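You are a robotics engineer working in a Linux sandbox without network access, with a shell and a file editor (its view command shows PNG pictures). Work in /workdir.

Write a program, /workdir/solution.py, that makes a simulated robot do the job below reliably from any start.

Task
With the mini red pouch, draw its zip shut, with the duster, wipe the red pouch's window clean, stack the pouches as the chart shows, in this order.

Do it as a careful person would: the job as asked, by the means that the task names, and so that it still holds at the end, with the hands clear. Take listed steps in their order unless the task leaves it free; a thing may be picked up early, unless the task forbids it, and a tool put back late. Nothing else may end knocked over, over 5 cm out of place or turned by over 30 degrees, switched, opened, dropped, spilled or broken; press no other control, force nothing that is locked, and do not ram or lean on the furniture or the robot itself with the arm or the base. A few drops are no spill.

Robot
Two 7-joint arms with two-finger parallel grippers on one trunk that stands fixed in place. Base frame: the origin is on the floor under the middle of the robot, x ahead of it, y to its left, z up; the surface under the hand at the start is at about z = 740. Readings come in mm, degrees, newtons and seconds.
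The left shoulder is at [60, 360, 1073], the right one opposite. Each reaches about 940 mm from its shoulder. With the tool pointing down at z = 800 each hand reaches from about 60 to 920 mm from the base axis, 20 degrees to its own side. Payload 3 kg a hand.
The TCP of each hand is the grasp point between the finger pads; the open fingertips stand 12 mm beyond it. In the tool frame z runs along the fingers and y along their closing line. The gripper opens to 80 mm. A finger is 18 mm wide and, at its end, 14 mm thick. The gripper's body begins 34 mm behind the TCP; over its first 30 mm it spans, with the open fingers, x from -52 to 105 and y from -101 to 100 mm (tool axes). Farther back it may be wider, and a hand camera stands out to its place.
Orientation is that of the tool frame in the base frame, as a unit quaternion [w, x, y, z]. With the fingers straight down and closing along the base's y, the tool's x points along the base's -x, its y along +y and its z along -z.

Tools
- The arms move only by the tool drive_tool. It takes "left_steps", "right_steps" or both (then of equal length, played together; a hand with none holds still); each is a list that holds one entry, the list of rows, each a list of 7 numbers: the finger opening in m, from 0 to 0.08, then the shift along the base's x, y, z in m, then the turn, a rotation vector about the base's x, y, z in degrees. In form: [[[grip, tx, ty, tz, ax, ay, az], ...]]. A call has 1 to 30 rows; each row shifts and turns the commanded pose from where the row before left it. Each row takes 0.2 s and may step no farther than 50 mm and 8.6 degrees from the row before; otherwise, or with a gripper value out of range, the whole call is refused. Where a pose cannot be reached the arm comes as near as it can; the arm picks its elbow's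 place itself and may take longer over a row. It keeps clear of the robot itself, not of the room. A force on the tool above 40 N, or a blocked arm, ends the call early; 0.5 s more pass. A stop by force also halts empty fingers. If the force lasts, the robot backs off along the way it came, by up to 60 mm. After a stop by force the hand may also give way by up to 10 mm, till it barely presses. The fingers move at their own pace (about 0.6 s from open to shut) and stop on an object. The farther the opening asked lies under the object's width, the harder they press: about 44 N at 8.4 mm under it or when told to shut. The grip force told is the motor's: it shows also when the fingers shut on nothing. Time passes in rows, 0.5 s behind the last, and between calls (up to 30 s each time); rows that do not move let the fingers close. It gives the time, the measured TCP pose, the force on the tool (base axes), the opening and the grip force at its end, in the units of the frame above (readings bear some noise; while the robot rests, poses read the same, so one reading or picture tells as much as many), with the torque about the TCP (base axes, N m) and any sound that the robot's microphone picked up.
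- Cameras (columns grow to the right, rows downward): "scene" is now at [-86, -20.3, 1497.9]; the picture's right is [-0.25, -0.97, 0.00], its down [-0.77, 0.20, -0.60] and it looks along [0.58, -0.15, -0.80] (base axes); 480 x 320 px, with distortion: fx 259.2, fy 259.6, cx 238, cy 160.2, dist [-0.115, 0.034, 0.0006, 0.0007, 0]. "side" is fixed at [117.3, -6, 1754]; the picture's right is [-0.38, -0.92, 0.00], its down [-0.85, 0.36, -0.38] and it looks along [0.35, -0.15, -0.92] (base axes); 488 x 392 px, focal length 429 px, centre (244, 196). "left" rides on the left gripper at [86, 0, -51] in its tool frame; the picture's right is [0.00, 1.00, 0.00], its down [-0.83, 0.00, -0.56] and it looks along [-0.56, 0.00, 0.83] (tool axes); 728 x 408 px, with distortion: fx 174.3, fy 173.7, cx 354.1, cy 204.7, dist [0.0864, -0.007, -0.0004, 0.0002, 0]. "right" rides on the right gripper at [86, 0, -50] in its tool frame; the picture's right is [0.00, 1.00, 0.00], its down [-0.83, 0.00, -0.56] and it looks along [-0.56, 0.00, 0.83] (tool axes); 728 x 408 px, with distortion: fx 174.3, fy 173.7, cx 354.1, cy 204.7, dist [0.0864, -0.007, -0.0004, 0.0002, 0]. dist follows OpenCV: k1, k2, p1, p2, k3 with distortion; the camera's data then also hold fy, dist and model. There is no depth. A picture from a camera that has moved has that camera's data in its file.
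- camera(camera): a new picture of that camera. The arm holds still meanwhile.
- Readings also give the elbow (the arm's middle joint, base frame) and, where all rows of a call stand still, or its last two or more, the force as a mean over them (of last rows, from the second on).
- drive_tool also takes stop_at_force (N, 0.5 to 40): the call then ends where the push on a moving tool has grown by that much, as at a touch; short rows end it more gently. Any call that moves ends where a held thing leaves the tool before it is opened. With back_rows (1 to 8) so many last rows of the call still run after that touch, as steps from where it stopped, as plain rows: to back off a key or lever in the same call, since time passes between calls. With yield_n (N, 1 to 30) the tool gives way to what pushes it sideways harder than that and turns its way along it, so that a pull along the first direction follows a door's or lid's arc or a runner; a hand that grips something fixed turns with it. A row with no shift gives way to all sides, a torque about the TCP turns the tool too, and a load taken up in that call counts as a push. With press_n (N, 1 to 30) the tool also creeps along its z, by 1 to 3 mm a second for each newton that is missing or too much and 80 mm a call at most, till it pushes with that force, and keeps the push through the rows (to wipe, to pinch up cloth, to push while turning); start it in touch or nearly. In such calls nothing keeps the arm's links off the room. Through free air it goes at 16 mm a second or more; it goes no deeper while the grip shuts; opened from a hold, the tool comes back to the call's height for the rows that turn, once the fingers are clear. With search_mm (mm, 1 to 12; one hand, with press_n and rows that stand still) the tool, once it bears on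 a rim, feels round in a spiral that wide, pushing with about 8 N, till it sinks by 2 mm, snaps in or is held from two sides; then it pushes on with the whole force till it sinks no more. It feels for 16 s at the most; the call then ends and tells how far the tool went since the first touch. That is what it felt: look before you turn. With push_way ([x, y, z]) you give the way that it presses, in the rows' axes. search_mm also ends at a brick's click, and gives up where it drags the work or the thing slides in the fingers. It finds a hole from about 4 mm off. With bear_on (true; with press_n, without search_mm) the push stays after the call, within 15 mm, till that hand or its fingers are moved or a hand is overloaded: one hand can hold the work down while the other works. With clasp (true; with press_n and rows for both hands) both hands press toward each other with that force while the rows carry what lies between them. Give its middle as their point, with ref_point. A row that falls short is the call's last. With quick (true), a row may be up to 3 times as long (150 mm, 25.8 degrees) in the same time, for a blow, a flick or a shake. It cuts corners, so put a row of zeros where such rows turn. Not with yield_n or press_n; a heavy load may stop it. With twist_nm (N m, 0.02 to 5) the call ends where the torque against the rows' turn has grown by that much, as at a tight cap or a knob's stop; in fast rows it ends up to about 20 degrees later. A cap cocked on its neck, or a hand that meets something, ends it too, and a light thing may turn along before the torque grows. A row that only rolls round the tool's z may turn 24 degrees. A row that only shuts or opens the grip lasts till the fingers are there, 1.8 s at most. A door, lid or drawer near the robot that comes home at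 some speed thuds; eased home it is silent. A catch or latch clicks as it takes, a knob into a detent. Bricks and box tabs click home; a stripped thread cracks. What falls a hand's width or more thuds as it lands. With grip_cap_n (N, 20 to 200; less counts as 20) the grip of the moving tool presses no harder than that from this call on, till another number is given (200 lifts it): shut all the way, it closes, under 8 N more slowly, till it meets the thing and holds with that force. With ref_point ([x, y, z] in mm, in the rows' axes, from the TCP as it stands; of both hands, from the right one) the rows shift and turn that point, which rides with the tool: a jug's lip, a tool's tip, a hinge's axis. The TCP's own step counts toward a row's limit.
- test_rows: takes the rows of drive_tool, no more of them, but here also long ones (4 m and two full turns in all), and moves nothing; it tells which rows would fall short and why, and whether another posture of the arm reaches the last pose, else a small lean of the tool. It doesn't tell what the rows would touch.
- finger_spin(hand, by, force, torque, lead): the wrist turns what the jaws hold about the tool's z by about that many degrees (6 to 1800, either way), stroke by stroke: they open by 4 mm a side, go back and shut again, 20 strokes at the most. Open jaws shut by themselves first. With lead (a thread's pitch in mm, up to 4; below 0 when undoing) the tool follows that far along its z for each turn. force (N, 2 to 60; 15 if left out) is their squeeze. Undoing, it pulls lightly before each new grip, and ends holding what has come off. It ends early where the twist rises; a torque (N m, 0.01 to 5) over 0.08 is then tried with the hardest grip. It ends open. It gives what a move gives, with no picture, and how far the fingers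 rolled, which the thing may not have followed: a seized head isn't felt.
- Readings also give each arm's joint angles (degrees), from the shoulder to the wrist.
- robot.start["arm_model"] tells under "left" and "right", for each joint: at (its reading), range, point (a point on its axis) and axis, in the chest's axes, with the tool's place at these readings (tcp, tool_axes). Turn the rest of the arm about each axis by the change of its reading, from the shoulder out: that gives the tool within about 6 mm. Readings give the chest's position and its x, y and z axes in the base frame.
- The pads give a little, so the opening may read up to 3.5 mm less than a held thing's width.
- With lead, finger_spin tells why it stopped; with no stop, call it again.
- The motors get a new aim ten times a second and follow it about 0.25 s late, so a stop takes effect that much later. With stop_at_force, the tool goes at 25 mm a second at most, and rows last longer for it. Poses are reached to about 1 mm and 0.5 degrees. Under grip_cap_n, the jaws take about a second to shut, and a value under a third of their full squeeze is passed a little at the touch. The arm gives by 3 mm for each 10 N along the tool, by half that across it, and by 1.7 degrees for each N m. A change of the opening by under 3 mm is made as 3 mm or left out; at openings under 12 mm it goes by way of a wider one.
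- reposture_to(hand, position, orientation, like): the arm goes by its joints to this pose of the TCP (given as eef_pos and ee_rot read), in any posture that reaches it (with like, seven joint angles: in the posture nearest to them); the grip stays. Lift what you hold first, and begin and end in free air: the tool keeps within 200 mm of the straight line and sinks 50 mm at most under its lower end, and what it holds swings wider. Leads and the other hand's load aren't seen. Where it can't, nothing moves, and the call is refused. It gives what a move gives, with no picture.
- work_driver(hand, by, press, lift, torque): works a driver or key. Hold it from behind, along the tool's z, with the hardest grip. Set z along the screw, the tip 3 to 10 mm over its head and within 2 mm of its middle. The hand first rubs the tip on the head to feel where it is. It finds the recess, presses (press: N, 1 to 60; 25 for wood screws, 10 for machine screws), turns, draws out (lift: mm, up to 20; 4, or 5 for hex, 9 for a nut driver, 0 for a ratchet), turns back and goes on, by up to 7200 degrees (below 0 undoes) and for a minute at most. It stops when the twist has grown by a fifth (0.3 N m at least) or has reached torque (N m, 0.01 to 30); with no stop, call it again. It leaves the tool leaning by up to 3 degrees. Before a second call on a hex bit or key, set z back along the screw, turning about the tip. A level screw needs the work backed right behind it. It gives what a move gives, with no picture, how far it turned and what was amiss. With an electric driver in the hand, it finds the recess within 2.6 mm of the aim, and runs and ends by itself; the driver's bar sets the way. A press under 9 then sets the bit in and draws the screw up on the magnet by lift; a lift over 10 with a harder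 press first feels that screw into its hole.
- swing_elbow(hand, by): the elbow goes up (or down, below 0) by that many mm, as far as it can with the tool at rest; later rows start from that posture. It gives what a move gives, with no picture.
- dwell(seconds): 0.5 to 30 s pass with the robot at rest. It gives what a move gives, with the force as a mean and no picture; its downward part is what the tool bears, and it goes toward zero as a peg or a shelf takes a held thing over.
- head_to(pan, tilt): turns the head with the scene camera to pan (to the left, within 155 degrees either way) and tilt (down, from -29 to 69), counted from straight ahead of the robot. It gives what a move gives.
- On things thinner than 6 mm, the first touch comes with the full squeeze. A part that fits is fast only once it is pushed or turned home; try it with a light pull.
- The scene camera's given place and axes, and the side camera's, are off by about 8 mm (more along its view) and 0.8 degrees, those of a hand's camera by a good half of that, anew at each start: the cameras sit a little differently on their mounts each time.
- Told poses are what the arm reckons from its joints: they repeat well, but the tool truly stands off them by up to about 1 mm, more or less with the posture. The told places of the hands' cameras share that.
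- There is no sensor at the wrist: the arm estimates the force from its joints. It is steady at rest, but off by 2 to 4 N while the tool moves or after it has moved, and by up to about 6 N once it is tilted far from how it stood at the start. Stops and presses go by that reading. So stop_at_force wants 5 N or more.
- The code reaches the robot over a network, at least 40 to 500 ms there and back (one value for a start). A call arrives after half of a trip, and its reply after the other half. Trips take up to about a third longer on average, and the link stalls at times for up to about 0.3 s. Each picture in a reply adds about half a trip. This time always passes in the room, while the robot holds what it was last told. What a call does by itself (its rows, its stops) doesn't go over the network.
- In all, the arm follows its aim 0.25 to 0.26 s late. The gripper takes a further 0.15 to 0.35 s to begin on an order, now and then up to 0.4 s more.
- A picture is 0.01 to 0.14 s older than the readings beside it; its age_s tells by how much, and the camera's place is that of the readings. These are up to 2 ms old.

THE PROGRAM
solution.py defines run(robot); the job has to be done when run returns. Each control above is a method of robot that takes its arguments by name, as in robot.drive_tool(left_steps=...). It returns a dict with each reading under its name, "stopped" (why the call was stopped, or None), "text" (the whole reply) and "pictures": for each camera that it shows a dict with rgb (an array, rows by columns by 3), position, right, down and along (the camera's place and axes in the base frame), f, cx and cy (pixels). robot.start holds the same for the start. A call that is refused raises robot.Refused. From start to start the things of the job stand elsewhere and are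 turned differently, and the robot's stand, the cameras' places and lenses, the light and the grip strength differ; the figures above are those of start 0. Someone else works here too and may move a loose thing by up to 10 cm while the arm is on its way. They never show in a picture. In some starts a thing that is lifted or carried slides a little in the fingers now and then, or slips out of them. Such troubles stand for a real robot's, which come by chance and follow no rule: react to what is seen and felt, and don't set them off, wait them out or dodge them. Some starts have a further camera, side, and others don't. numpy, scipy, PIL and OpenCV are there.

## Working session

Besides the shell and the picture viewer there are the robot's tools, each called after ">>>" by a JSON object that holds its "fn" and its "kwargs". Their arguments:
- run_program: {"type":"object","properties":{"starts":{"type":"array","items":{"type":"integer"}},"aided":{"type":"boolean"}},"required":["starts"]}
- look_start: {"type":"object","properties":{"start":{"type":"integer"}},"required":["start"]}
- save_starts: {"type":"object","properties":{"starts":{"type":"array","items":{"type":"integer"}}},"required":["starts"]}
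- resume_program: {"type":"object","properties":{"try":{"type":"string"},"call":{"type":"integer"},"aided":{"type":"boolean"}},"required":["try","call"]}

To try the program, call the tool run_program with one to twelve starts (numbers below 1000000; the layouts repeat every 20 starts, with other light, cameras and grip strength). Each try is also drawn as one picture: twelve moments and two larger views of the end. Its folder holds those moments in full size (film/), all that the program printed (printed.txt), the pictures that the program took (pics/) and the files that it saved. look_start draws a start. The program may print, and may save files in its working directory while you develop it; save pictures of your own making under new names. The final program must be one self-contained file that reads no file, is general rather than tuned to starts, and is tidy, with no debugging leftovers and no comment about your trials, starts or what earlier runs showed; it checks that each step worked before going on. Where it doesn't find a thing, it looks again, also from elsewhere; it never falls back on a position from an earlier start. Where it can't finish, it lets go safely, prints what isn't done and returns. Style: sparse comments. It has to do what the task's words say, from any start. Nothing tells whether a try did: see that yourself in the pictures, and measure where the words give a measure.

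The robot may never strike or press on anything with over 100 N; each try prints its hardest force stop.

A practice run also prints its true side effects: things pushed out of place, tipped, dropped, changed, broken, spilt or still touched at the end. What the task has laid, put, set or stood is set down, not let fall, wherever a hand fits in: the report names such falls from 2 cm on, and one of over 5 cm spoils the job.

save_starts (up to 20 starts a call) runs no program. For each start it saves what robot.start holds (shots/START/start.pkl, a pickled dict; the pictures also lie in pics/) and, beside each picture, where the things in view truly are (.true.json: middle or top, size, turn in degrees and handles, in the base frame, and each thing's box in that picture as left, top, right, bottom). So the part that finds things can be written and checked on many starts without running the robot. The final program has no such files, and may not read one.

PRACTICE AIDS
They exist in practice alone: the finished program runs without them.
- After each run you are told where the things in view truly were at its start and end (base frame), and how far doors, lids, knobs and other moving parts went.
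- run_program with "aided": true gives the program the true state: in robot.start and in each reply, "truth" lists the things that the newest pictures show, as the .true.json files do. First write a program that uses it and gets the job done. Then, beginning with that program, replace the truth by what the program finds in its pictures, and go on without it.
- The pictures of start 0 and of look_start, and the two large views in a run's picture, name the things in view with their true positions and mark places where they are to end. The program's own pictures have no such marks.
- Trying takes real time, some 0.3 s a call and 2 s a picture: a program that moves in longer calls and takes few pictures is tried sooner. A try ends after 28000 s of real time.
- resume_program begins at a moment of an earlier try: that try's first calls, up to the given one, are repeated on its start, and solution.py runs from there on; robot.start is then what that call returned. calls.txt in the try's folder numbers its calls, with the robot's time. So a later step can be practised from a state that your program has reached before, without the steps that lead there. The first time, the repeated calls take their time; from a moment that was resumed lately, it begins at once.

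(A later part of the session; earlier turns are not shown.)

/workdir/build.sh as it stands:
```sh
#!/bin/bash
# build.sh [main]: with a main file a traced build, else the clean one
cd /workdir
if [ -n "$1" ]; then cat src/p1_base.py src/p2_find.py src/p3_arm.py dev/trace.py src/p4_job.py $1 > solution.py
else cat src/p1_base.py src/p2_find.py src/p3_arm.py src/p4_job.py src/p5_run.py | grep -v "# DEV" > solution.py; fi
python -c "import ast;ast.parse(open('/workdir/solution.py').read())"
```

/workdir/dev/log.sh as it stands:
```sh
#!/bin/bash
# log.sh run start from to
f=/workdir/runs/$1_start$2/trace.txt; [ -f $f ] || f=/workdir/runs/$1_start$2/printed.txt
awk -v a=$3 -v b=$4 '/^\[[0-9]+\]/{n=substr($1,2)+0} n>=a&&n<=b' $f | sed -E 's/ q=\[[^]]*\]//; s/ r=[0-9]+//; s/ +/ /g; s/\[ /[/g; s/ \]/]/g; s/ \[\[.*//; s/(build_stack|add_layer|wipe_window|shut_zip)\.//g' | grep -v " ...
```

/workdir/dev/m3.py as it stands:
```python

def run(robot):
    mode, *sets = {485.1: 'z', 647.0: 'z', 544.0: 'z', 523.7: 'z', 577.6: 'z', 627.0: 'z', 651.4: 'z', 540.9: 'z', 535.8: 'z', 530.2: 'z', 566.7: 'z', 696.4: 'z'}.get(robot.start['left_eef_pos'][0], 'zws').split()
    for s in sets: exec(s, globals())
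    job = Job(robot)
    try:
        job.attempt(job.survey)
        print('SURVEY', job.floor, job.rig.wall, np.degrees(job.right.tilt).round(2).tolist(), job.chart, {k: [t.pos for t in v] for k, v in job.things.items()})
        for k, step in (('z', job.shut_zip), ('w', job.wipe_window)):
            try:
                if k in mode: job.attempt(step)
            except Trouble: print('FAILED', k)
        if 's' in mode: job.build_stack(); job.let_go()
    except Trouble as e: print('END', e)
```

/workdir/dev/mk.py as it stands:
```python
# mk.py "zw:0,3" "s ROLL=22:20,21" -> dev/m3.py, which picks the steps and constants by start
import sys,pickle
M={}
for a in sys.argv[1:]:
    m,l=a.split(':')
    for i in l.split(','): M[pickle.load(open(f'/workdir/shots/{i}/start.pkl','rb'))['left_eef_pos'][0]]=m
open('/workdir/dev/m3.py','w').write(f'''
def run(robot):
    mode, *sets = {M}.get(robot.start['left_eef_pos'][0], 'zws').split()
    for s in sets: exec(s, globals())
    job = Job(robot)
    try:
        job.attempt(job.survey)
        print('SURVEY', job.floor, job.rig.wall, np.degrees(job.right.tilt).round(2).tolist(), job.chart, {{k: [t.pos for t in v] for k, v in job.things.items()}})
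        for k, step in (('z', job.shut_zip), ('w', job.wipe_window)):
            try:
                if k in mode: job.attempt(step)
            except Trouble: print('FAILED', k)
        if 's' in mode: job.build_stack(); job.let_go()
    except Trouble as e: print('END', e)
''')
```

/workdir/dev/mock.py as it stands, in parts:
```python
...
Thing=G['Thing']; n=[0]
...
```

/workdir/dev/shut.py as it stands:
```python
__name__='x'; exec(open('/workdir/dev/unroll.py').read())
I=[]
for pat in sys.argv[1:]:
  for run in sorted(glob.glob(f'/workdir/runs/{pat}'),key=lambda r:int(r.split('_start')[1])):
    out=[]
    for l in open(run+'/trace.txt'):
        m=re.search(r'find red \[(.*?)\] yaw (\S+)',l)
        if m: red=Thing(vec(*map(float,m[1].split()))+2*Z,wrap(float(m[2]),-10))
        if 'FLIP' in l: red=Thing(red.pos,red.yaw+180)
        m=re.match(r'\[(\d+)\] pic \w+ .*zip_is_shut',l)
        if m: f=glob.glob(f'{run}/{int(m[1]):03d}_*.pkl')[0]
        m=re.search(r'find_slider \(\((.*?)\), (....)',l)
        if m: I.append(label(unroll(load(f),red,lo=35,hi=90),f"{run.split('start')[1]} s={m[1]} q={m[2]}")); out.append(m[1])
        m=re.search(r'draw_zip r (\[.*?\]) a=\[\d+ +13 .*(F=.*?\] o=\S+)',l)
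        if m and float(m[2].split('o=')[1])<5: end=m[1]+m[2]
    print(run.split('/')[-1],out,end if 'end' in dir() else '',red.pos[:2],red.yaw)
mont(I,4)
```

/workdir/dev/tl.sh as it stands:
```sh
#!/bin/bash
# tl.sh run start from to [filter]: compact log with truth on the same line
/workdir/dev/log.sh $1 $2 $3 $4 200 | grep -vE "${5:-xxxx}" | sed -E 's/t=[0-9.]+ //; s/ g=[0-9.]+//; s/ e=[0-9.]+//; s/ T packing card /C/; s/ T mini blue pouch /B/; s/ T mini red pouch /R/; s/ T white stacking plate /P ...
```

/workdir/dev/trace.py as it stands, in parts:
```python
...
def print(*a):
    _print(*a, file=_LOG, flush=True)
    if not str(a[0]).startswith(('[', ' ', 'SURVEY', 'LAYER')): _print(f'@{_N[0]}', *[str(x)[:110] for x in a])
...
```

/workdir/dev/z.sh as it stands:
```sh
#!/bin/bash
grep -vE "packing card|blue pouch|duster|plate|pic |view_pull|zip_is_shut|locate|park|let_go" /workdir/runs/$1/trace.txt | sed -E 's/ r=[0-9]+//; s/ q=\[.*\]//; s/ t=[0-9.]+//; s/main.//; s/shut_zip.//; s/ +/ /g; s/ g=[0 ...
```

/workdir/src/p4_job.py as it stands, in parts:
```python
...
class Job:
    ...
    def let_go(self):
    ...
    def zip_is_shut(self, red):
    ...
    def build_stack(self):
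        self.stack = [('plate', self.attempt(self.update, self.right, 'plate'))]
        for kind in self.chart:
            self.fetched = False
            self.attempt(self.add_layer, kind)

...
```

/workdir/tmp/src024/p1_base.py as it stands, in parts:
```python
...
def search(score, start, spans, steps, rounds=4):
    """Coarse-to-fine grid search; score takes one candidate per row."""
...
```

```bash
cd /workdir && dev/z.sh 035_start43; python dev/shut.py '035_*'
```

```text
 T  [424,-190,767] 786.0 [[373,-122],[385,-263],[481,-250],[463,-115]]
 T pouch batch board [505,-190,755] -90.0 0 
 >> find red [ 424.1 -189.1 785.1] yaw 5.2 q=0.93 (guess [ 424.1 -189.1 785.1] 0)
 >> find_pull ((49.5),([ 64.8,-53.5,-30.3]),0.6920711110412542)
 >> find_slider ((53.5),0.9579651737609508)
 >> find_slider ((55.0),0.5048398297769893)
[19] draw_zip r [ 492.8 -247.9 770.5] a=[180 0 0] e=0.2 F=[0.2 0.7 0.9] o=44.5
[20] draw_zip r [ 492.8 -247.9 770.6] a=[180 0 0] e=0.2 F=[0.3 0.6 0.5] o=1.2
[21] draw_zip r [ 492.8 -247.9 770.6] a=[180 0 0] e=0.2 F=[0.1 0.6 0.8] o=1.2
[22] draw_zip r [ 492.9 -248.2 770.6] a=[180 13 0] e=0.4 F=[-0.1 -0.3 -0.1] o=1.2
[23] draw_zip.hold.swing l [403.3 39.5 903.8] a=[-30 22 0] e=0.6 F=[ 0.9 0.3 -0.8] o=49.9
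[24] draw_zip.hold l [ 416.4 -155.3 775.2] a=[-30 22 0] e=3.2 F=[2.1 1.7 6.7] o=49.9
 T  [424,-190,763] 786.0 [[375,-122],[384,-262],[496,-247],[463,-115]]
[25] draw_zip.hold l [ 416.7 -156.2 767.6] a=[-30 22 0] e=4.8 F=[ 1.8 1.7 16.3] o=49.9
[26] draw_zip r [ 502.3 -221.1 767.4] a=[180 13 0] e=2.3 F=[-3.3 -8.1 3.8] o=1.2
 T  [427,-186,762] 789.0 [[376,-124],[393,-260],[506,-221],[452,-106]]
[27] draw_zip r [ 502.3 -220.9 767. ] a=[180 13 0] e=1.9 F=[-0.4 -0.4 1.6] o=14.4
 T  [426,-189,761] 784.0 [[376,-123],[388,-261],[477,-252],[462,-114]]
[28] draw_zip r [ 517.1 -219.2 778.5] a=[180 13 0] e=0.7 F=[-1.2 -0.7 -0.6] o=14.4
[29] draw_zip.rise l [ 416.5 -154.3 816.4] a=[-30 22 0] e=11.4 F=[ 1.9 0.9 -0.7] o=49.9
 T  [425,-188,767] 786.0 [[374,-121],[387,-261],[477,-252],[463,-113]]
[30] draw_zip l [403.3 40.3 904.2] a=[-30 22 0] e=0.8 F=[ 0. 1.5 -0.4] o=49.9
 >> find red [ 425.2 -187.6 785.1] yaw 5.8 q=0.95 (guess [ 424.1 -189.1 785.1] 5)
 >> find_slider ((64.5),1.0110996080267545)
 >> find_slider ((65.5),0.9760760687715804)
035_start43 ['53.5', '55.0', '64.5', '65.5'] [ 502.3 -221.1  767.4]F=[-3.3 -8.1  3.8] o=1.2 [ 425.2 -187.6] 5.799999999999997
```

View /workdir/tmp/m1.png

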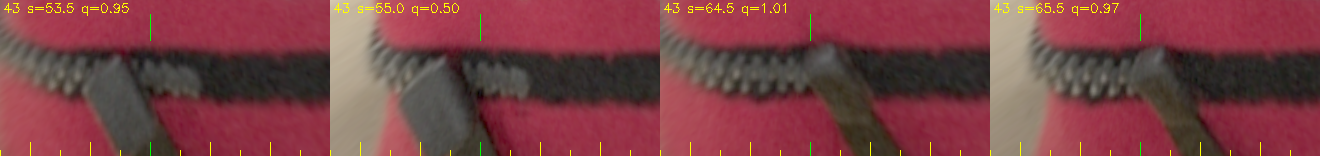

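```bash
cd /workdir && python dev/mk.py && python - <<'EOF'
s=open('/workdir/dev/m3.py').read()
s=s.replace("job.build_stack(); job.let_go()","job.build_stack(); red = job.stack[-1][1]; print(' FLIP'); job.zip_is_shut(Thing(red.pos, red.yaw - 180)); job.let_go()")
open('/workdir/dev/m3.py','w').write(s)
EOF
./build.sh dev/m3.py && python dev/mock.py 0 2>&1 | grep -E 'mock time|Error|line |END|FAILED'
```

```text
mock time 506.59999999998706 pictures 42
```

>>> {"fn": "run_program", "kwargs": {"starts": [20,22,25,34], "aided": true}}

```text
start 20: the program ran to its end; ended at 536 s after 250 calls; force stops 0; side effects: none; picture: runs/036_start20/film.png
truly, at the start (base frame, mm): mini red pouch middle [367.0, -142.0, 768.0]; duster middle [370.0, -370.0, 751.0], its own corners [[419.0, -422.0, 750.0], [420.0, -317.0, 750.0], [321.0, -318.0, 750.0], [320.0, -422.0, 750.0]], 100% lying open; packing card middle [525.0, -394.0, 804.0], turned 0.0 degrees; packing card middle [525.0, -430.0, 804.0], turned 0.0 degrees; packing card middle [525.0, -466.0, 804.0], turned 0.0 degrees; packing card middle [525.0, -502.0, 804.0], turned 0.0 degrees; mini blue pouch middle [380.0, 128.0, 761.0]; mini blue pouch middle [545.0, 153.0, 761.0]; mini blue pouch middle [545.0, -34.0, 761.0]; white stacking plate middle [540.0, -245.0, 753.0], turned -90.0 degrees; pouch batch board middle [455.0, -140.0, 755.0], turned -90.0 degrees
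truly, at the end (base frame, mm): mini red pouch middle [535.0, -240.0, 853.0]; duster middle [370.0, -362.0, 756.0], its own corners [[421.0, -398.0, 751.0], [392.0, -309.0, 751.0], [343.0, -327.0, 764.0], [323.0, -405.0, 750.0]], 73% lying open; packing card middle [537.0, -243.0, 833.0], turned 90.0 degrees; packing card middle [542.0, -242.0, 783.0], turned 90.0 degrees; packing card middle [540.0, -243.0, 758.0], turned 90.0 degrees; packing card middle [540.0, -241.0, 808.0], turned 90.0 degrees; mini blue pouch middle [537.0, -243.0, 821.0]; mini blue pouch middle [539.0, -243.0, 796.0]; mini blue pouch middle [544.0, -245.0, 771.0]; white stacking plate middle [540.0, -245.0, 753.0], turned -90.0 degrees; door lever middle [722.0, 512.0, 1021.0], turned to -0.0 degrees (shut 0.0, open 40.0); door middle [722.0, 800.0, 999.0], turned to 0.0 degrees (shut 0.0, open 100.0)
truly, parts that move: door lever turns from 0 (shut) to 40 (open) degrees: -0 at the start, -0 to -0 on the way, -0 at the end; door turns from 0 (shut) to 100 (open) degrees: 0 at the start, 0 to 0 on the way, 0 at the end

start 22: the program ran to its end; ended at 549 s after 271 calls; force stops 0; side effects: none; picture: runs/036_start22/film.png
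truly, at the start (base frame, mm): mini red pouch middle [517.0, -142.0, 768.0]; duster middle [520.0, -370.0, 751.0], its own corners [[569.0, -422.0, 750.0], [570.0, -317.0, 750.0], [471.0, -318.0, 750.0], [470.0, -422.0, 750.0]], 100% lying open; packing card middle [675.0, -393.0, 804.0], turned 0.0 degrees; packing card middle [675.0, -429.0, 804.0], turned 0.0 degrees; packing card middle [675.0, -465.0, 804.0], turned 0.0 degrees; packing card middle [675.0, -501.0, 804.0], turned 0.0 degrees; mini blue pouch middle [530.0, 128.0, 761.0]; mini blue pouch middle [695.0, 153.0, 761.0]; mini blue pouch middle [695.0, -34.0, 761.0]; white stacking plate middle [690.0, -245.0, 753.0], turned -90.0 degrees; pouch batch board middle [605.0, -140.0, 755.0], turned -90.0 degrees
truly, at the end (base frame, mm): mini red pouch middle [683.0, -243.0, 854.0]; duster middle [522.0, -359.0, 756.0], its own corners [[566.0, -394.0, 750.0], [541.0, -337.0, 750.0], [503.0, -332.0, 750.0], [470.0, -387.0, 750.0]], 58% lying open; packing card middle [688.0, -243.0, 833.0], turned 90.0 degrees; packing card middle [689.0, -240.0, 807.0], turned 91.0 degrees; packing card middle [689.0, -242.0, 758.0], turned 91.0 degrees; packing card middle [691.0, -242.0, 782.0], turned 90.0 degrees; mini blue pouch middle [688.0, -244.0, 821.0]; mini blue pouch middle [689.0, -243.0, 795.0]; mini blue pouch middle [693.0, -244.0, 771.0]; white stacking plate middle [691.0, -245.0, 753.0], turned -90.0 degrees
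truly, parts that move: door lever turns from 0 (shut) to 40 (open) degrees: -0 at the start, -0 to -0 on the way, -0 at the end

start 25: the program ran to its end; ended at 639 s after 292 calls; force stops 0; side effects: none; picture: runs/036_start25/film.png
truly, at the start (base frame, mm): mini red pouch middle [467.0, -42.0, 768.0]; duster middle [470.0, -270.0, 751.0], its own corners [[519.0, -322.0, 750.0], [520.0, -218.0, 750.0], [421.0, -218.0, 750.0], [420.0, -322.0, 750.0]], 100% lying open; packing card middle [625.0, -294.0, 804.0], turned 0.0 degrees; packing card middle [625.0, -330.0, 804.0], turned 0.0 degrees; packing card middle [625.0, -366.0, 804.0], turned 0.0 degrees; packing card middle [625.0, -402.0, 804.0], turned 0.0 degrees; mini blue pouch middle [480.0, 228.0, 761.0]; mini blue pouch middle [645.0, 253.0, 761.0]; mini blue pouch middle [645.0, 66.0, 761.0]; white stacking plate middle [640.0, -145.0, 753.0], turned -90.0 degrees; pouch batch board middle [555.0, -40.0, 755.0], turned -90.0 degrees
truly, at the end (base frame, mm): mini red pouch middle [479.0, -11.0, 767.0]; duster middle [471.0, -274.0, 759.0], its own corners [[497.0, -311.0, 750.0], [518.0, -253.0, 750.0], [436.0, -266.0, 760.0], [446.0, -307.0, 750.0]], 46% lying open; packing card middle [636.0, -148.0, 833.0], turned 90.0 degrees; packing card middle [640.0, -146.0, 783.0], turned 92.0 degrees; packing card middle [638.0, -142.0, 758.0], turned 91.0 degrees; packing card middle [482.0, -58.0, 786.0], turned 12.0 degrees; mini blue pouch middle [636.0, -145.0, 820.0]; mini blue pouch middle [644.0, -153.0, 796.0]; mini blue pouch middle [643.0, -147.0, 771.0]; white stacking plate middle [640.0, -145.0, 753.0], turned -90.0 degrees; door lever middle [822.0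, 611.0, 1021.0], turned to -0.0 degrees (shut 0.0, open 40.0)
truly, parts that move: door lever turns from 0 (shut) to 40 (open) degrees: -0 at the start, -0 to -0 on the way, -0 at the end
@263 add_layer: the red thing was not found
@276 add_layer: the red thing was not found
@289 add_layer: the red thing was not found
@292 END the red thing was not found

start 34: the program ran to its end; ended at 485 s after 275 calls; force stops 0; side effects: none; picture: runs/036_start34/film.png
truly, at the start (base frame, mm): mini red pouch middle [417.0, -142.0, 768.0]; duster middle [420.0, -370.0, 751.0], its own corners [[469.0, -422.0, 750.0], [470.0, -317.0, 750.0], [371.0, -318.0, 750.0], [370.0, -422.0, 750.0]], 100% lying open; packing card middle [575.0, -394.0, 804.0], turned 0.0 degrees; packing card middle [575.0, -430.0, 804.0], turned 0.0 degrees; packing card middle [575.0, -466.0, 804.0], turned 0.0 degrees; packing card middle [575.0, -502.0, 804.0], turned 0.0 degrees; mini blue pouch middle [430.0, 128.0, 761.0]; mini blue pouch middle [595.0, 153.0, 761.0]; mini blue pouch middle [595.0, -34.0, 761.0]; white stacking plate middle [590.0, -245.0, 753.0], turned -90.0 degrees; pouch batch board middle [505.0, -140.0, 755.0], turned -90.0 degrees
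truly, at the end (base frame, mm): mini red pouch middle [419.0, -155.0, 767.0]; duster middle [409.0, -413.0, 756.0], its own corners [[455.0, -450.0, 750.0], [451.0, -401.0, 750.0], [385.0, -379.0, 750.0], [358.0, -447.0, 750.0]], 62% lying open; packing card middle [579.0, -301.0, 783.0], turned 90.0 degrees; packing card middle [577.0, -302.0, 758.0], turned 90.0 degrees; packing card middle [560.0, -523.0, 804.0], turned -1.0 degrees; packing card middle [576.0, -306.0, 809.0], turned 90.0 degrees; mini blue pouch middle [576.0, -303.0, 796.0]; mini blue pouch middle [580.0, -304.0, 771.0]; mini blue pouch middle [585.0, -89.0, 761.0]; white stacking plate middle [577.0, -302.0, 753.0], turned -90.0 degrees; door lever middle [772.0, 512.0, 1021.0], turned to -0.0 degrees (shut 0.0, open 40.0); door middle [772.0, 800.0, 999.0], turned to 0.0 degrees (shut 0.0, open 100.0)
truly, parts that move: door lever turns from 0 (shut) to 40 (open) degrees: -0 at the start, -0 to -0 on the way, -0 at the end; door turns from 0 (shut) to 100 (open) degrees: 0 at the start, 0 to 0 on the way, 0 at the end
@37 shut_zip: the pull has left the fingers
@244 add_layer: the blue thing was not found
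@258 add_layer: the blue thing was not found
@272 add_layer: the blue thing was not found
@275 END the blue thing was not found
```

View /workdir/runs/036_start25/film.png

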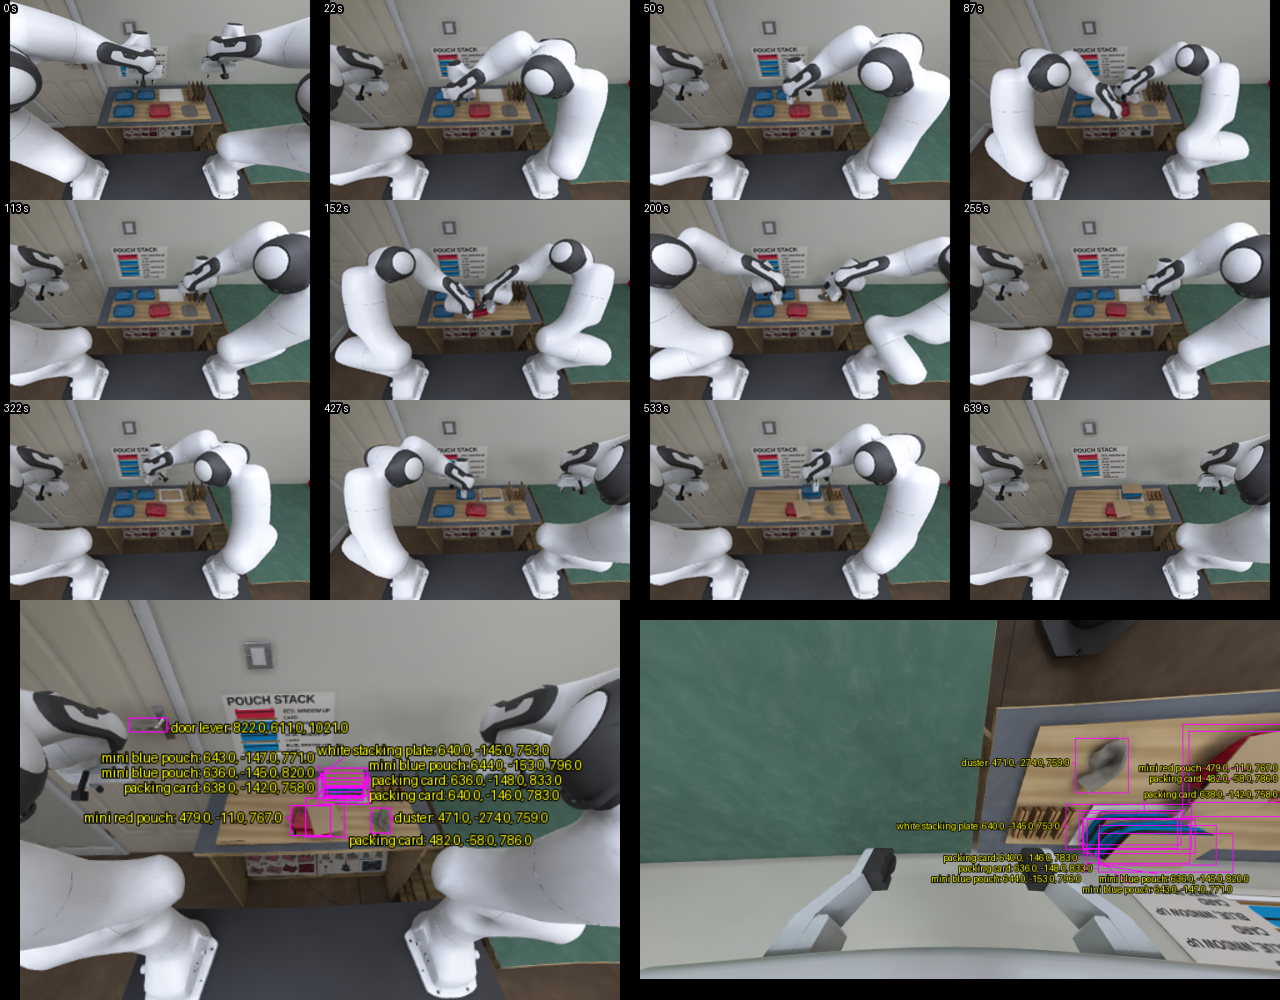

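```bash
cd /workdir && dev/tl.sh 036 25 222 256 | cut -c1-260
```

```text
[222] update.locate.swing r [472.4 258.9 892.8] a=[90 0 0] o=79.8 | >> find blue [480.2 230. 773.5] yaw 0.2 q=0.92 (guess [474.9 228.5 773.5] 0)
[224] take_pouch r [436.8 229.1 769.3] a=[90 0 0] o=33.6 |B[480,228,759] 772
[225] take_pouch r [437.2 229.6 770.] a=[90 0 0] o=3.1 |B[477,229,760] 774
[226] take_pouch r [455.8 229.9 917.8] a=[90 0 0] o=3.1 |B[469,230,865] 919
[227] lay_pouch r [642.8 -144.3 932.2] a=[90 0 0] o=3.1 |B[656,-144,880] 933
[228] lay_pouch r [592.6 -144.3 838.5] a=[90 0 0] o=3.1 |C[640,-147,782] 92 2  |C[482,-58,786] 12 1  |B[631,-145,820] 839 |B[644,-153,795] 808 |B[643,-147,771] 782
[229] lay_pouch r [592.5 -144.1 837.4] a=[90 0 0] o=28 |B[637,-145,819] 831
[230] lay_pouch r [593.1 -144.8 896.7] a=[90 0 0] o=79.8
[231] locate.swing r [690.6 -140.7 955.8] a=[0 0 0] o=79.8 | >> find blue [636.4 -142.4 836.5] yaw -0.5 q=0.58 (guess [639.4 -144.3 836.5] 0) |LAYER blue [-3. 1.9] -0.8
[233] take_card.locate.swing r [637.1 -248.6 999.4] a=[0 0 0] o=79.8 | >> find rack [625.4 -294.9 859.] yaw 0 q=0.66 (guess [645.9 -356.5 859.] -90)
[235] take_card r [625.7 -294.8 889.3] a=[0 0 0] o=16.2
[236] take_card r [625.2 -294.4 836.2] a=[0 0 0] o=16.2
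[237] take_card r [625.2 -294.4 835.8] a=[0 0 0] o=1.7
[238] take_card r [625.3 -295.1 980.8] a=[0 0 0] o=1.7 |C[625,-295,949] 0 90 
[239] bring_card.swing r [636.7 -112.1 981.8] a=[90 0 0] o=1.7 |C[636,-112,950] 89 90  | >> find blue [636.4 -147.1 836.5] yaw 1.5 q=0.70 (guess [636.4 -142.4 836.5] -0)
[241] lay_card r [636.7 -146.7 913.6] a=[92 0 30] o=1.7 |C[653,-147,886] 92 60 
[242] lay_card r [636.7 -146.9 913.5] a=[92 0 30] o=80.1 |C[639,-147,867] 91 39  |C[640,-147,784] 92 4  |B[638,-145,822] 834 |B[644,-153,797] 811
[243] lay_card r [603. -147.9 837.7] a=[92 0 10] o=80.1 |C[626,-147,832] 90 1  |B[635,-144,819] 830
[244] locate.rise r [602.6 -148.2 906.4] a=[92 0 10] o=80.1
[245] locate.swing r [688.9 -141.9 998.4] a=[0 0 0] o=80.1 | >> find card [621.8 -151.8 838.5] yaw -0.2 q=0.61 (guess [637.8 -145.2 838.5] 0) |LAYER card [-16. -6.6] -0.5
[247] square_up.swing r [547.1 -145.7 906.9] a=[0 0 0] o=80.1
[248] square_up r [547.7 -145.6 875.7] a=[0 0 0] o=50.1
[249] square_up r [567.6 -145.1 875.] a=[0 0 0] o=50.1 |C[636,-148,833] 90 2 
[250] locate.rise r [567.5 -145.4 906.2] a=[0 0 0] o=50.1
[251] locate.swing r [688.5 -142.1 997.5] a=[0 0 0] o=50.1
[252] locate r [688.3 -142. 997.6] a=[0 0 0] o=80.1 | >> find card [636.7 -152.9 838.5] yaw 0.8 q=0.76 (guess [637.8 -145.2 838.5] 0) |LAYER again [-1.2 -7.7] 0.5
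[254] update.locate.swing r [475.9 18.8 904.3] a=[90 0 0] o=80.1 | >> find red [478.8 -12.1 785.] yaw -6.2 q=0.43 (guess [479.5 -12.4 785.] -8)
[256] update.locate.swing r [476.4 18.6 1014.4] a=[90 0 0] o=80.1
```

```bash
cd /workdir && F="s/xxx//" dev/tl.sh 036 25 176 221 | cut -c1-250
```

```text
[176] choose_pouch.park.swing r [419.7 -580.4 1020.1] a=[0 0 0] F=[-0.4 -0.1 1.8] o=79.8
[177] update.locate.swing l [645.7 220.2 889.2] a=[-90 0 0] F=[0.5 1. -0.3] o=80.1 | >> find blue [645. 254.2 773.5] yaw -0.2 q=0.78 (guess [643.9 255. 773.5] 0)
[179] choose_pouch.take_pouch l [601.7 254.4 769.5] a=[-90 0 0] F=[-0.4 -0.9 4.6] o=33.9 |B[645,253,759] 772
[180] choose_pouch.take_pouch l [601.2 254.4 769.6] a=[-90 0 0] F=[0.4 -1.4 4.2] o=3.1 |B[641,253,760] 773
[181] choose_pouch.take_pouch l [620.9 254.5 918.2] a=[-90 0 0] F=[-0.5 0.3 -1.1] o=3.1 |B[636,254,867] 919
[182] choose_pouch.lay_pouch l [649.5 68.5 869.3] a=[-90 0 0] F=[-0.7 0.2 1.8] o=3.1 |B[665,68,818] 870
[183] choose_pouch.lay_pouch l [600.1 68.8 775.7] a=[-90 0 0] F=[0.2 -0.2 4.6] o=3.1 |B[639,68,762] 777
[184] choose_pouch.lay_pouch l [600.2 68.8 775.] a=[-90 0 0] F=[0.1 -0.5 4.1] o=28 |B[649,68,760] 772
[185] choose_pouch.lay_pouch l [600.4 69.3 833.7] a=[-90 0 0] F=[0.3 -0.4 0.6] o=79.8
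[186] choose_pouch.park.rise l [599.6 68.2 904.1] a=[-90 0 0] F=[0.8 0.7 -0.2] o=79.8
[187] choose_pouch.park.swing l [419.8 580.1 1020.] a=[0 0 0] F=[1.7 -1.5 1.1] o=79.8
[188] update.locate.swing r [436.5 -239.5 956.5] a=[45 0 0] F=[-0.5 -0.5 1.6] o=79.8
[189] update.locate.swing r [643.2 99.8 892.6] a=[90 0 0] F=[1.1 0.1 0.7] o=79.8 | >> find blue [649.1 69.1 773.5] yaw -1 q=0.87 (guess [646.5 68.8 773.5] 0)
[191] take_pouch r [605.2 69.9 769.8] a=[89 0 0] F=[-0.7 -0.8 3.8] o=33.6
[192] take_pouch r [604.8 70.4 769.7] a=[89 0 0] F=[0.1 0. 4.3] o=3.1 |B[645,68,760] 773
[193] take_pouch r [625.2 69.6 917.4] a=[89 0 0] F=[0.2 -1.2 0.1] o=3.1 |B[639,67,865] 919
[194] lay_pouch r [642.6 -144.3 905.4] a=[90 0 0] F=[0.2 0.4 1.1] o=3.1 |B[657,-146,854] 907
[195] lay_pouch r [592.6 -144.7 811.7] a=[90 0 0] F=[-1. 1.1 1.8] o=3.1 |C[639,-145,782] 90 1  |B[631,-147,797] 813
[196] lay_pouch r [593.2 -144.5 811.7] a=[90 0 0] F=[-0.2 0.3 2.] o=28 |B[638,-147,795] 808
[197] lay_pouch r [592.6 -144.4 870.2] a=[90 0 0] F=[0.6 -0.7 0.4] o=80.1 |C[640,-145,785] 90 5  |B[639,-147,799] 814
[198] locate.rise r [593.5 -144.2 904.] a=[90 0 0] F=[0.2 -0.2 0.9] o=80.1
[199] locate.swing r [690.9 -140.7 929.7] a=[0 0 0] F=[1.2 0.1 1.1] o=80.1 | >> find blue [639.2 -145. 810.] yaw -0.5 q=0.89 (guess [639.6 -144.2 810.] 0) |LAYER blue [-0.4 -0.7] -0.8
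[201] take_card.locate.swing r [637.2 -248.5 998.2] a=[0 0 0] F=[-0.8 -1.2 0.4] o=80.1 | >> find rack [625.9 -401.4 859.] yaw 0.2 q=0.80 (guess [645.9 -356.5 859.] -90)
[203] take_card r [625.9 -401.6 888.5] a=[0 0 0] F=[-1.3 -0.3 0.7] o=16.2
[204] take_card r [626.5 -401. 835.6] a=[0 0 0] F=[0.8 0.1 0.8] o=16.2
[205] take_card r [626.4 -401.4 835.8] a=[0 0 0] F=[-0.6 -2.2 0.7] o=1.7
[206] take_card r [626. -401.7 981.] a=[0 0 0] F=[-0.6 0.3 0.9] o=1.7 |C[625,-402,949] 0 90 
[207] bring_card.swing r [639.8 -114. 981.3] a=[90 0 0] F=[0.6 0.1 0.2] o=1.7 |C[640,-115,950] 89 90  | >> find blue [638.5 -144.2 810.] yaw -0.2 q=0.87 (guess [639.2 -145. 810.] -0)
[209] lay_card r [638.9 -143.7 887.4] a=[90 0 30] F=[-0.9 0. -0.3] o=1.7 |C[655,-145,860] 90 60 
[210] lay_card r [638.9 -143.9 887.4] a=[90 0 30] F=[-0.7 -0.1 -0.2] o=79.8 |C[640,-145,842] 90 39 
[211] lay_card r [605.2 -144.4 812.5] a=[90 0 10] F=[1.6 0.5 4.2] o=80.1 |C[637,-145,782] 90 1  |C[620,-146,807] 90 1  |B[628,-147,795] 807
[212] locate.rise r [604.3 -143.6 904.] a=[90 0 10] F=[1. -0.8 -0.1] o=79.8 |C[638,-144,783] 90 3  |C[621,-146,810] 90 2  |B[629,-147,797] 810
[213] locate.swing r [689.7 -139.7 972.1] a=[0 0 0] F=[-0.5 -0.5 0.7] o=79.8 | >> find card [618.2 -146.5 812.] yaw -2 q=0.64 (guess [638.9 -143.7 812.] 0) |LAYER card [-20.6 -2.7] -2.2
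[215] square_up.swing r [542.4 -144. 904.5] a=[0 0 0] F=[-0.1 0.1 0.7] o=79.8
[216] square_up r [543.1 -144.3 849.1] a=[0 0 0] F=[0.8 -1.3 0.8] o=49.8
[217] square_up r [568.9 -143.7 848.7] a=[0 0 0] F=[-0.3 0.3 1.3] o=49.8 |C[638,-144,784] 90 4  |C[638,-146,810] 90 3  |B[637,-147,798] 811
[218] locate.rise r [568.2 -143.7 903.8] a=[0 0 0] F=[1.1 -0.2 0.7] o=49.8
[219] locate.swing r [690.1 -140.8 971.4] a=[0 0 0] F=[0.3 -0.8 0.4] o=49.8
[220] locate r [689.8 -140.7 971.7] a=[0 0 0] F=[-0.1 0. 0.3] o=79.8 | >> find card [639.6 -145.4 812.] yaw 0.5 q=0.92 (guess [638.9 -143.7 812.] 0) |LAYER again [0.7 -1.6] 0.2
```

```bash
cd /workdir && F="s/xxx//" dev/tl.sh 036 34 20 40 | cut -c1-330; grep -nE "batch board|stacking plate|SURVEY" runs/036_start34/trace.txt | cut -c1-420
```

```text
[20] update.locate.swing r [636.2 -239.9 933.9] a=[0 0 0] F=[0.8 -1.7 0.] o=80 | >> find plate [590.1 -246.2 756.9] yaw 0 q=0.90 (guess [585.5 -242.8 756.9] 0)
[22] update.locate.swing r [429.3 -109.6 901.7] a=[70 0 0] F=[0.6 -1.7 -1.1] o=80 | >> find red [420.5 -140.8 784.9] yaw -0.2 q=0.93 (guess [420.5 -140.8 784.9] 0)
[24] locate_pull.view_pull.swing r [372.1 -178.7 903.4] a=[45 0 0] F=[0.1 0.4 1.5] o=80
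[25] locate_pull.view_pull r [372.5 -179.5 821.8] a=[45 0 0] F=[0.2 -1.9 -0.3] o=80
[27] locate_pull.view_pull r [404.8 -200.7 822.1] a=[79 0 0] F=[0. 0. -1.4] o=80 | >> find_pull ((-38),([-64.4,-69.4,-15.5]),0.6352530436485527)
[29] draw_zip r [367. -223.1 769.4] a=[26 -6 0] F=[-0.1 -0.6 -0.1] o=55
[30] draw_zip r [367. -223.1 769.6] a=[26 -6 0] F=[-0.2 -0.7 0.6] o=0.8
[31] draw_zip r [380.7 -231.8 767.6] a=[85 -6 0] F=[0.5 -0.3 6.5] o=0.6 |R[419,-143,767] 786
[32] draw_zip r [380.7 -231.9 767.6] a=[85 -6 0] F=[0.1 -0.1 6.6] o=0.6
[33] draw_zip.hold.swing l [420.9 89.1 903.6] a=[-65 16 0] F=[-1.1 -1.9 0.] o=80
[34] draw_zip.hold l [416.2 -107.1 774.8] a=[-65 16 0] F=[-0.2 -1.9 5.] o=50 |R[420,-143,763] 785
[35] draw_zip.hold l [416.8 -107.8 768.] a=[-65 16 0] F=[-2.4 -1.7 16.] o=50.2
[36] draw_zip r [464.6 -231.4 766.3] a=[145 13 0] F=[-1.7 -1.3 -0.1] o=0.6 |R[423,-143,762] 786
[37] draw_zip r [501.8 -187. 772.9] a=[145 13 0] F=[-2. -4.5 -0.5] o=0.6 |R[425,-141,764] 791 |shut_zip: the pull has left the fingers
[38] let_go.rise l [416.7 -105.5 801.7] a=[-65 17 0] F=[-1.1 -1.8 -3.4] o=50 |R[426,-135,770] 790
[39] let_go l [416.9 -65.2 891.7] a=[-65 16 0] F=[0.7 -2.3 -1.] o=50
[40] let_go.park.swing l [419.6 580.1 1019.9] a=[0 0 0] F=[-0.2 -2.5 0.3] o=50
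12:        T white stacking plate [590, -245, 753] -90.0 0  
17:        T pouch batch board [505, -140, 755] -90.0 0  
48:SURVEY 748.9000000000001 745.1920362103403 [0.29, -0.1, 0.0] ['card', 'blue', 'card', 'blue', 'card', 'blue', 'card', 'red'] {'red': [array([ 420.5, -140.8,  784.9])], 'blue': [array([600.5, 166.8, 773.4]), array([600.5, -25.2, 773.4]), array([426.5, 139.8, 773.4])], 'duster': [array([ 408.5, -365.8,  751.9])], 'plate': [array([ 585.5, -242.8,  756.9])], 'rack': [array([ 579.5, -461.8,  858.9])]}
93:        T white stacking plate [576, -302, 753] -90.0 0  
95:        T pouch batch board [494, -193, 755] -91.0 0  
```

```bash
cd /workdir && grep -A9 -E "^\[22[78]\]" runs/036_start25/trace.txt | cut -c1-230 | head -16; grep -h SND runs/036_*/trace.txt | sed -E 's/ r=.*SND/ /' | head; echo; F="s/xxx//" dev/tl.sh 036 34 41 56 | cut -c1-420;  dev/tl.sh 036 34 228 244 | cut -c1-220
```

```text
[227] t=523.9 r=1456 build_stack.add_layer.lay_pouch r [ 642.8 -144.3  932.2] a=[90  0  0] e=0.5 F=[-1.3  0.3  1.7] o=3.1 g=19.8 q=[ 27  22  -7 110   3  48 -72]
        T mini blue pouch [656, -144, 880]   933.0 [[627, -73], [621, -210], [685, -212], [693, -76]]
[228] t=528.3 r=1481 build_stack.add_layer.lay_pouch r [ 592.6 -144.3  838.5] a=[90  0  0] e=0.7 F=[-0.4 -0.8  3. ] o=3.1 g=20.3 q=[ 29  25  -7 122   5  33 -72]
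        T packing card [640, -147, 782] 92.0 2  
        T packing card [482, -58, 786] 12.0 1  
        T mini blue pouch [631, -145, 820]   839.0 [[587, -75], [584, -210], [673, -218], [677, -74]]
        T mini blue pouch [644, -153, 795]   808.0 [[592, -84], [605, -225], [694, -217], [683, -77]]
        T mini blue pouch [643, -147, 771]   782.0 [[596, -78], [600, -217], [691, -215], [686, -74]]
[229] t=530.1 r=1489 build_stack.add_layer.lay_pouch r [ 592.5 -144.1  837.4] a=[90  0  0] e=0.9 F=[-0.5 -1.1  1.6] o=28.0 g=0.1 q=[ 29  26  -7 122   5  33 -72]
        T mini blue pouch [637, -145, 819]   831.0 [[592, -73], [592, -212], [684, -217], [683, -72]]
[230] t=533.2 r=1499 build_stack.add_layer.lay_pouch r [ 593.1 -144.8  896.7] a=[90  0  0] e=0.4 F=[0.4 1.1 0.8] o=79.8 g=0.0 q=[ 29  18  -7 122   4  40 -71]
[231] t=536.3 r=1506 add_layer.locate.swing r [ 690.6 -140.7  955.8] a=[0 0 0] e=0.6 F=[-0.6 -0.5  0.9] o=79.8 g=0.1 q=[22 27 -4 98  2 55 18]


[41] let_go r [502.1 -186.2 773.] a=[145 13 0] F=[0.6 -2.1 -0.6] o=27.5 |R[425,-134,767] 786
[42] let_go.rise r [501.9 -186.4 817.6] a=[145 13 0] F=[0. -2.6 -0.3] o=27.5
[43] let_go r [501.5 -226.7 907.6] a=[145 13 0] F=[1.3 -0.4 0.2] o=27.5
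[44] let_go.park.swing r [419.6 -579.6 1019.7] a=[0 0 0] F=[0.2 -0.6 -0.1] o=27.5 |R[414,-187,767] 786 |D[406,-420,750] 754 |C[560,-447,804] -1 88  |C[560,-487,804] -1 93  |C[560,-523,804] -1 93  |C[559,-559,804] -1 93  |B[423,75,761] 773 |B[588,98,761] 773 |B[585,-90,761] 773 |P[576,-302,753] -90 0 
[45] update.locate.swing r [640.5 -244.7 933.8] a=[0 0 0] F=[0.5 -1.5 0.4] o=27.5 | T pouch batch board [494,-193,755] -91 0 
[46] update.locate r [640.7 -243.4 934.1] a=[0 0 0] F=[0.6 -1.9 0.5] o=79.8 | >> find plate [576.4 -302.9 756.9] yaw -0.8 q=0.72 (guess [590.1 -246.2 756.9] 0)
[48] update.locate.swing r [626.9 -300.8 933.7] a=[0 0 0] F=[0.9 -1.4 0.4] o=79.8 | >> find plate [576.4 -304. 756.9] yaw -0.5 q=0.86 (guess [576.4 -302.9 756.9] -1)
[50] update.locate.swing r [428.5 -109.9 902.2] a=[70 0 0] F=[1.4 -1.2 0.1] o=79.8 | >> find red [413.5 -185.8 784.9] yaw 8 q=0.68 (guess [420.5 -140.8 784.9] -0)
[52] update.locate.swing r [422.1 -154.4 902.3] a=[70 0 0] F=[0.8 -1.3 -0.6] o=79.8 | >> find red [413.5 -186.1 784.9] yaw 8 q=0.96 (guess [413.5 -185.8 784.9] 8)
[54] locate_pull.view_pull.swing r [376.4 -236.4 903.9] a=[53 0 0] F=[0.9 -1.3 -0.3] o=79.8
[55] locate_pull.view_pull r [376.1 -235.5 822.5] a=[53 0 0] F=[-0.3 0.2 -0.5] o=79.8

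[228] square_up r [476.1 -301.5 848.7] a=[0 0 0] o=50
[229] square_up r [506.9 -301.5 848.3] a=[0 0 0] o=50 |C[576,-306,809] 90 0 
[230] locate.rise r [506.7 -301.4 903.4] a=[0 0 0] o=50
[231] locate.swing r [627.5 -299.5 968.9] a=[0 0 0] o=50
[232] locate r [627.4 -299.4 968.8] a=[0 0 0] o=79.8 | >> find card [576.6 -308.8 811.9] yaw -1 q=0.95 (guess [577. -302.1 811.9] -0) |LAYER again [-0.3 -6.6] -0.5
[234] update.locate.swing r [517.9 -51.9 929.8] a=[45 0 0] o=79.8
[235] update.locate.swing r [597.9 197. 891.4] a=[90 0 0] o=79.8 | >> find blue [426.2 -7.5 773.4] yaw 60.5 q=0.00 (guess [600.5 166.8 773.4] 0)
[237] update.locate.swing r [598. 197.6 1000.2] a=[90 0 0] o=79.8 | >> find blue [426.2 -7.5 773.4] yaw 60.5 q=0.00 (guess [600.5 166.8 773.4] 0)
[239] update.locate.swing r [539.3 252.7 980.5] a=[90 0 0] o=79.8 | >> find blue [426.2 70.5 773.4] yaw 60.5 q=0.00 (guess [600.5 244.8 773.4] 0)
[241] update.locate.swing r [598.2 67.2 980.3] a=[90 0 0] o=79.8 | >> find blue [612. -61.9 773.4] yaw -89 q=0.26 (guess [600.5 88.8 773.4] 0)
[243] update.locate.swing r [487.7 197.7 980.8] a=[90 0 0] o=79.8 | >> find blue [360.2 -7.5 773.4] yaw 60.5 q=0.00 (guess [534.5 166.8 773.4] 0) |add_layer: the blue thing was not found
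```

```bash
cd /workdir && python - <<'EOF'
import re,glob,collections
D=collections.defaultdict(list)
for f in sorted(glob.glob('runs/*/trace.txt')):
    M={}
    for l in open(f):
        m=re.search(r'(gauge|draw_zip|take_duster|wipe_half|take_card|take_pouch|bring_card)\S* r .* o=(\S+) g=(\S+)',l)
        if m and float(m[2])<6 and float(m[3])>10: M[m[1]]=min(M.get(m[1],(9,)),(float(m[2]),float(m[3]),f[5:-10]))
    for k,v in M.items(): D[k].append(v)
for k,v in D.items(): v.sort(); print(k,len(v),v[:9] if k!='gauge' else v[-5:])
EOF
```

```text
gauge 70 [(0.0, 32.9, '032_start4'), (0.0, 33.1, '023_start39'), (0.0, 33.9, '022_start22'), (0.0, 33.9, '036_start22'), (0.0, 34.4, '019_start17')]
draw_zip 59 [(0.0, 13.7, '019_start15'), (0.0, 17.7, '017_start1'), (0.0, 20.5, '033_start53'), (0.0, 20.8, '017_start3'), (0.0, 20.9, '019_start3'), (0.0, 25.9, '019_start14'), (0.0, 26.7, '019_start6'), (0.0, 28.3, '017_start12'), (0.0, 29.7, '026_start43')]
take_duster 21 [(2.4, 32.6, '017_start2'), (2.4, 39.2, '017_start7'), (2.7, 22.8, '023_start35'), (2.9, 23.6, '023_start41'), (2.9, 24.9, '019_start8'), (2.9, 33.0, '019_start13'), (2.9, 45.1, '019_start17'), (3.0, 34.6, '017_start9'), (3.0, 34.9, '019_start9')]
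wipe_half 28 [(2.4, 32.3, '017_start2'), (2.4, 38.7, '017_start7'), (2.7, 22.7, '023_start35'), (2.9, 23.6, '023_start41'), (2.9, 24.4, '019_start8'), (2.9, 27.2, '023_start37'), (2.9, 44.5, '019_start17'), (3.0, 34.6, '017_start9'), (3.0, 34.6, '019_start9')]
take_card 46 [(0.0, 24.5, '022_start28'), (0.0, 26.5, '019_start6'), (1.3, 44.7, '019_start17'), (1.4, 23.7, '023_start41'), (1.4, 32.6, '017_start2'), (1.4, 35.2, '019_start14'), (1.4, 36.4, '022_start31'), (1.4, 38.7, '017_start7'), (1.4, 39.4, '019_start10')]
take_pouch 44 [(0.0, 11.8, '017_start7'), (0.0, 16.2, '017_start3'), (0.0, 18.8, '019_start1'), (0.0, 19.9, '017_start8'), (0.0, 25.0, '019_start13'), (2.6, 24.5, '023_start30'), (2.7, 19.1, '022_start31'), (2.7, 19.9, '022_start26'), (2.7, 20.1, '023_start39')]
bring_card 14 [(1.4, 23.8, '023_start41'), (1.4, 43.6, '036_start22'), (1.5, 21.8, '023_start33'), (1.5, 22.4, '023_start35'), (1.5, 28.4, '023_start34'), (1.5, 37.7, '023_start38'), (1.5, 44.5, '023_start39'), (1.7, 19.2, '036_start25'), (1.7, 20.5, '023_start40')]
```

```bash
cd /workdir && python - <<'EOF'
import re,glob,collections
out=[]
for f in sorted(glob.glob('runs/0[23]*/trace.txt')):
    o=[]
    for l in open(f):
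        m=re.search(r'draw_zip r .* o=(\S+) g=(\S+)',l)
        if m and float(m[1])<6 and float(m[2])>10: o.append(float(m[1])); g=m[2]
    if o: out.append((min(o),o[0],o[-1],g,f[5:-10].replace('start','')))
print(sorted(out)[:22])
print(collections.Counter(re.findall(r' o=(0\.[0-5]) ',''.join(open(f).read() for f in glob.glob('runs/*/trace.txt')))))
EOF
grep -E "draw_zip r" runs/036_start34/trace.txt | cut -c1-200 | head -8; python dev/shut.py '036_*' | cut -c1-60
```

```text
[(0.0, 0.0, 1.6, '26.0', '033_53'), (0.0, 1.2, 0.0, '29.7', '026_43'), (0.6, 0.8, 0.6, '28.9', '036_34'), (0.8, 1.6, 0.8, '39.2', '032_43'), (1.0, 1.3, 1.3, '43.8', '026_4'), (1.0, 1.3, 1.3, '43.8', '032_4'), (1.1, 1.1, 1.1, '45.6', '023_39'), (1.1, 1.5, 1.1, '35.0', '026_9'), (1.1, 1.5, 1.1, '35.5', '032_12'), (1.2, 1.2, 1.2, '38.9', '035_43'), (1.2, 1.2, 1.2, '39.1', '026_7'), (1.3, 1.4, 1.3, '36.4', '032_51'), (1.3, 1.4, 1.3, '43.7', '036_22'), (1.3, 1.5, 1.3, '36.0', '032_60'), (1.3, 1.5, 1.3, '38.1', '023_38'), (1.4, 1.4, 1.4, '22.9', '036_20'), (1.4, 1.4, 1.4, '23.7', '023_41'), (1.4, 1.4, 1.4, '25.0', '032_44'), (1.4, 1.4, 1.4, '25.1', '023_30'), (1.4, 1.4, 1.4, '25.2', '026_44'), (1.4, 1.4, 1.4, '27.1', '023_37'), (1.4, 1.4, 1.4, '27.1', '026_48')]
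Counter({'0.0': 317, '0.3': 2})
[29] t=52.2 r=84 shut_zip.draw_zip r [ 367.  -223.1  769.4] a=[26 -6  0] e=0.2 F=[-0.1 -0.6 -0.1] o=55.0 g=0.0 q=[ -4  16  21 160 -29  13  20]
[30] t=54.2 r=90 shut_zip.draw_zip r [ 367.  -223.1  769.6] a=[26 -6  0] e=0.3 F=[-0.2 -0.7  0.6] o=0.8 g=28.9 q=[ -4  16  21 160 -29  13  19]
[31] t=56.7 r=99 shut_zip.draw_zip r [ 380.7 -231.8  767.6] a=[85 -6  0] e=1.8 F=[ 0.5 -0.3  6.5] o=0.6 g=28.8 q=[ -6  17  19 157 -54  14 -20]
[32] t=57.5 r=101 shut_zip.draw_zip r [ 380.7 -231.9  767.6] a=[85 -6  0] e=1.8 F=[ 0.1 -0.1  6.6] o=0.6 g=29.2 q=[ -6  17  19 157 -54  14 -19]
[36] t=70.9 r=159 shut_zip.draw_zip r [ 464.6 -231.4  766.3] a=[145  13   0] e=64.1 F=[-1.7 -1.3 -0.1] o=0.6 g=28.6 q=[-37  32  42 146 -42  17 -71]
[37] t=75.4 r=181 shut_zip.draw_zip r [ 501.8 -187.   772.9] a=[145  13   0] e=0.8 F=[-2.  -4.5 -0.5] o=0.6 g=28.9 q=[ -38   42   50  133  -42   36 -100]
036_start20 ['65.75', '62.75', '69.0', '67.5'] [ 452.5 -185.
036_start22 ['65.0', '62.5', '62.0', '60.5'] [ 601.2 -185.8 
036_start25 ['67.0', '61.25'] [552.9 -86.5 773.6]F=[-2.5 -1.
036_start34 ['65.0', '64.0'] [ 501.8 -187.   772.9]F=[-2.  -
```

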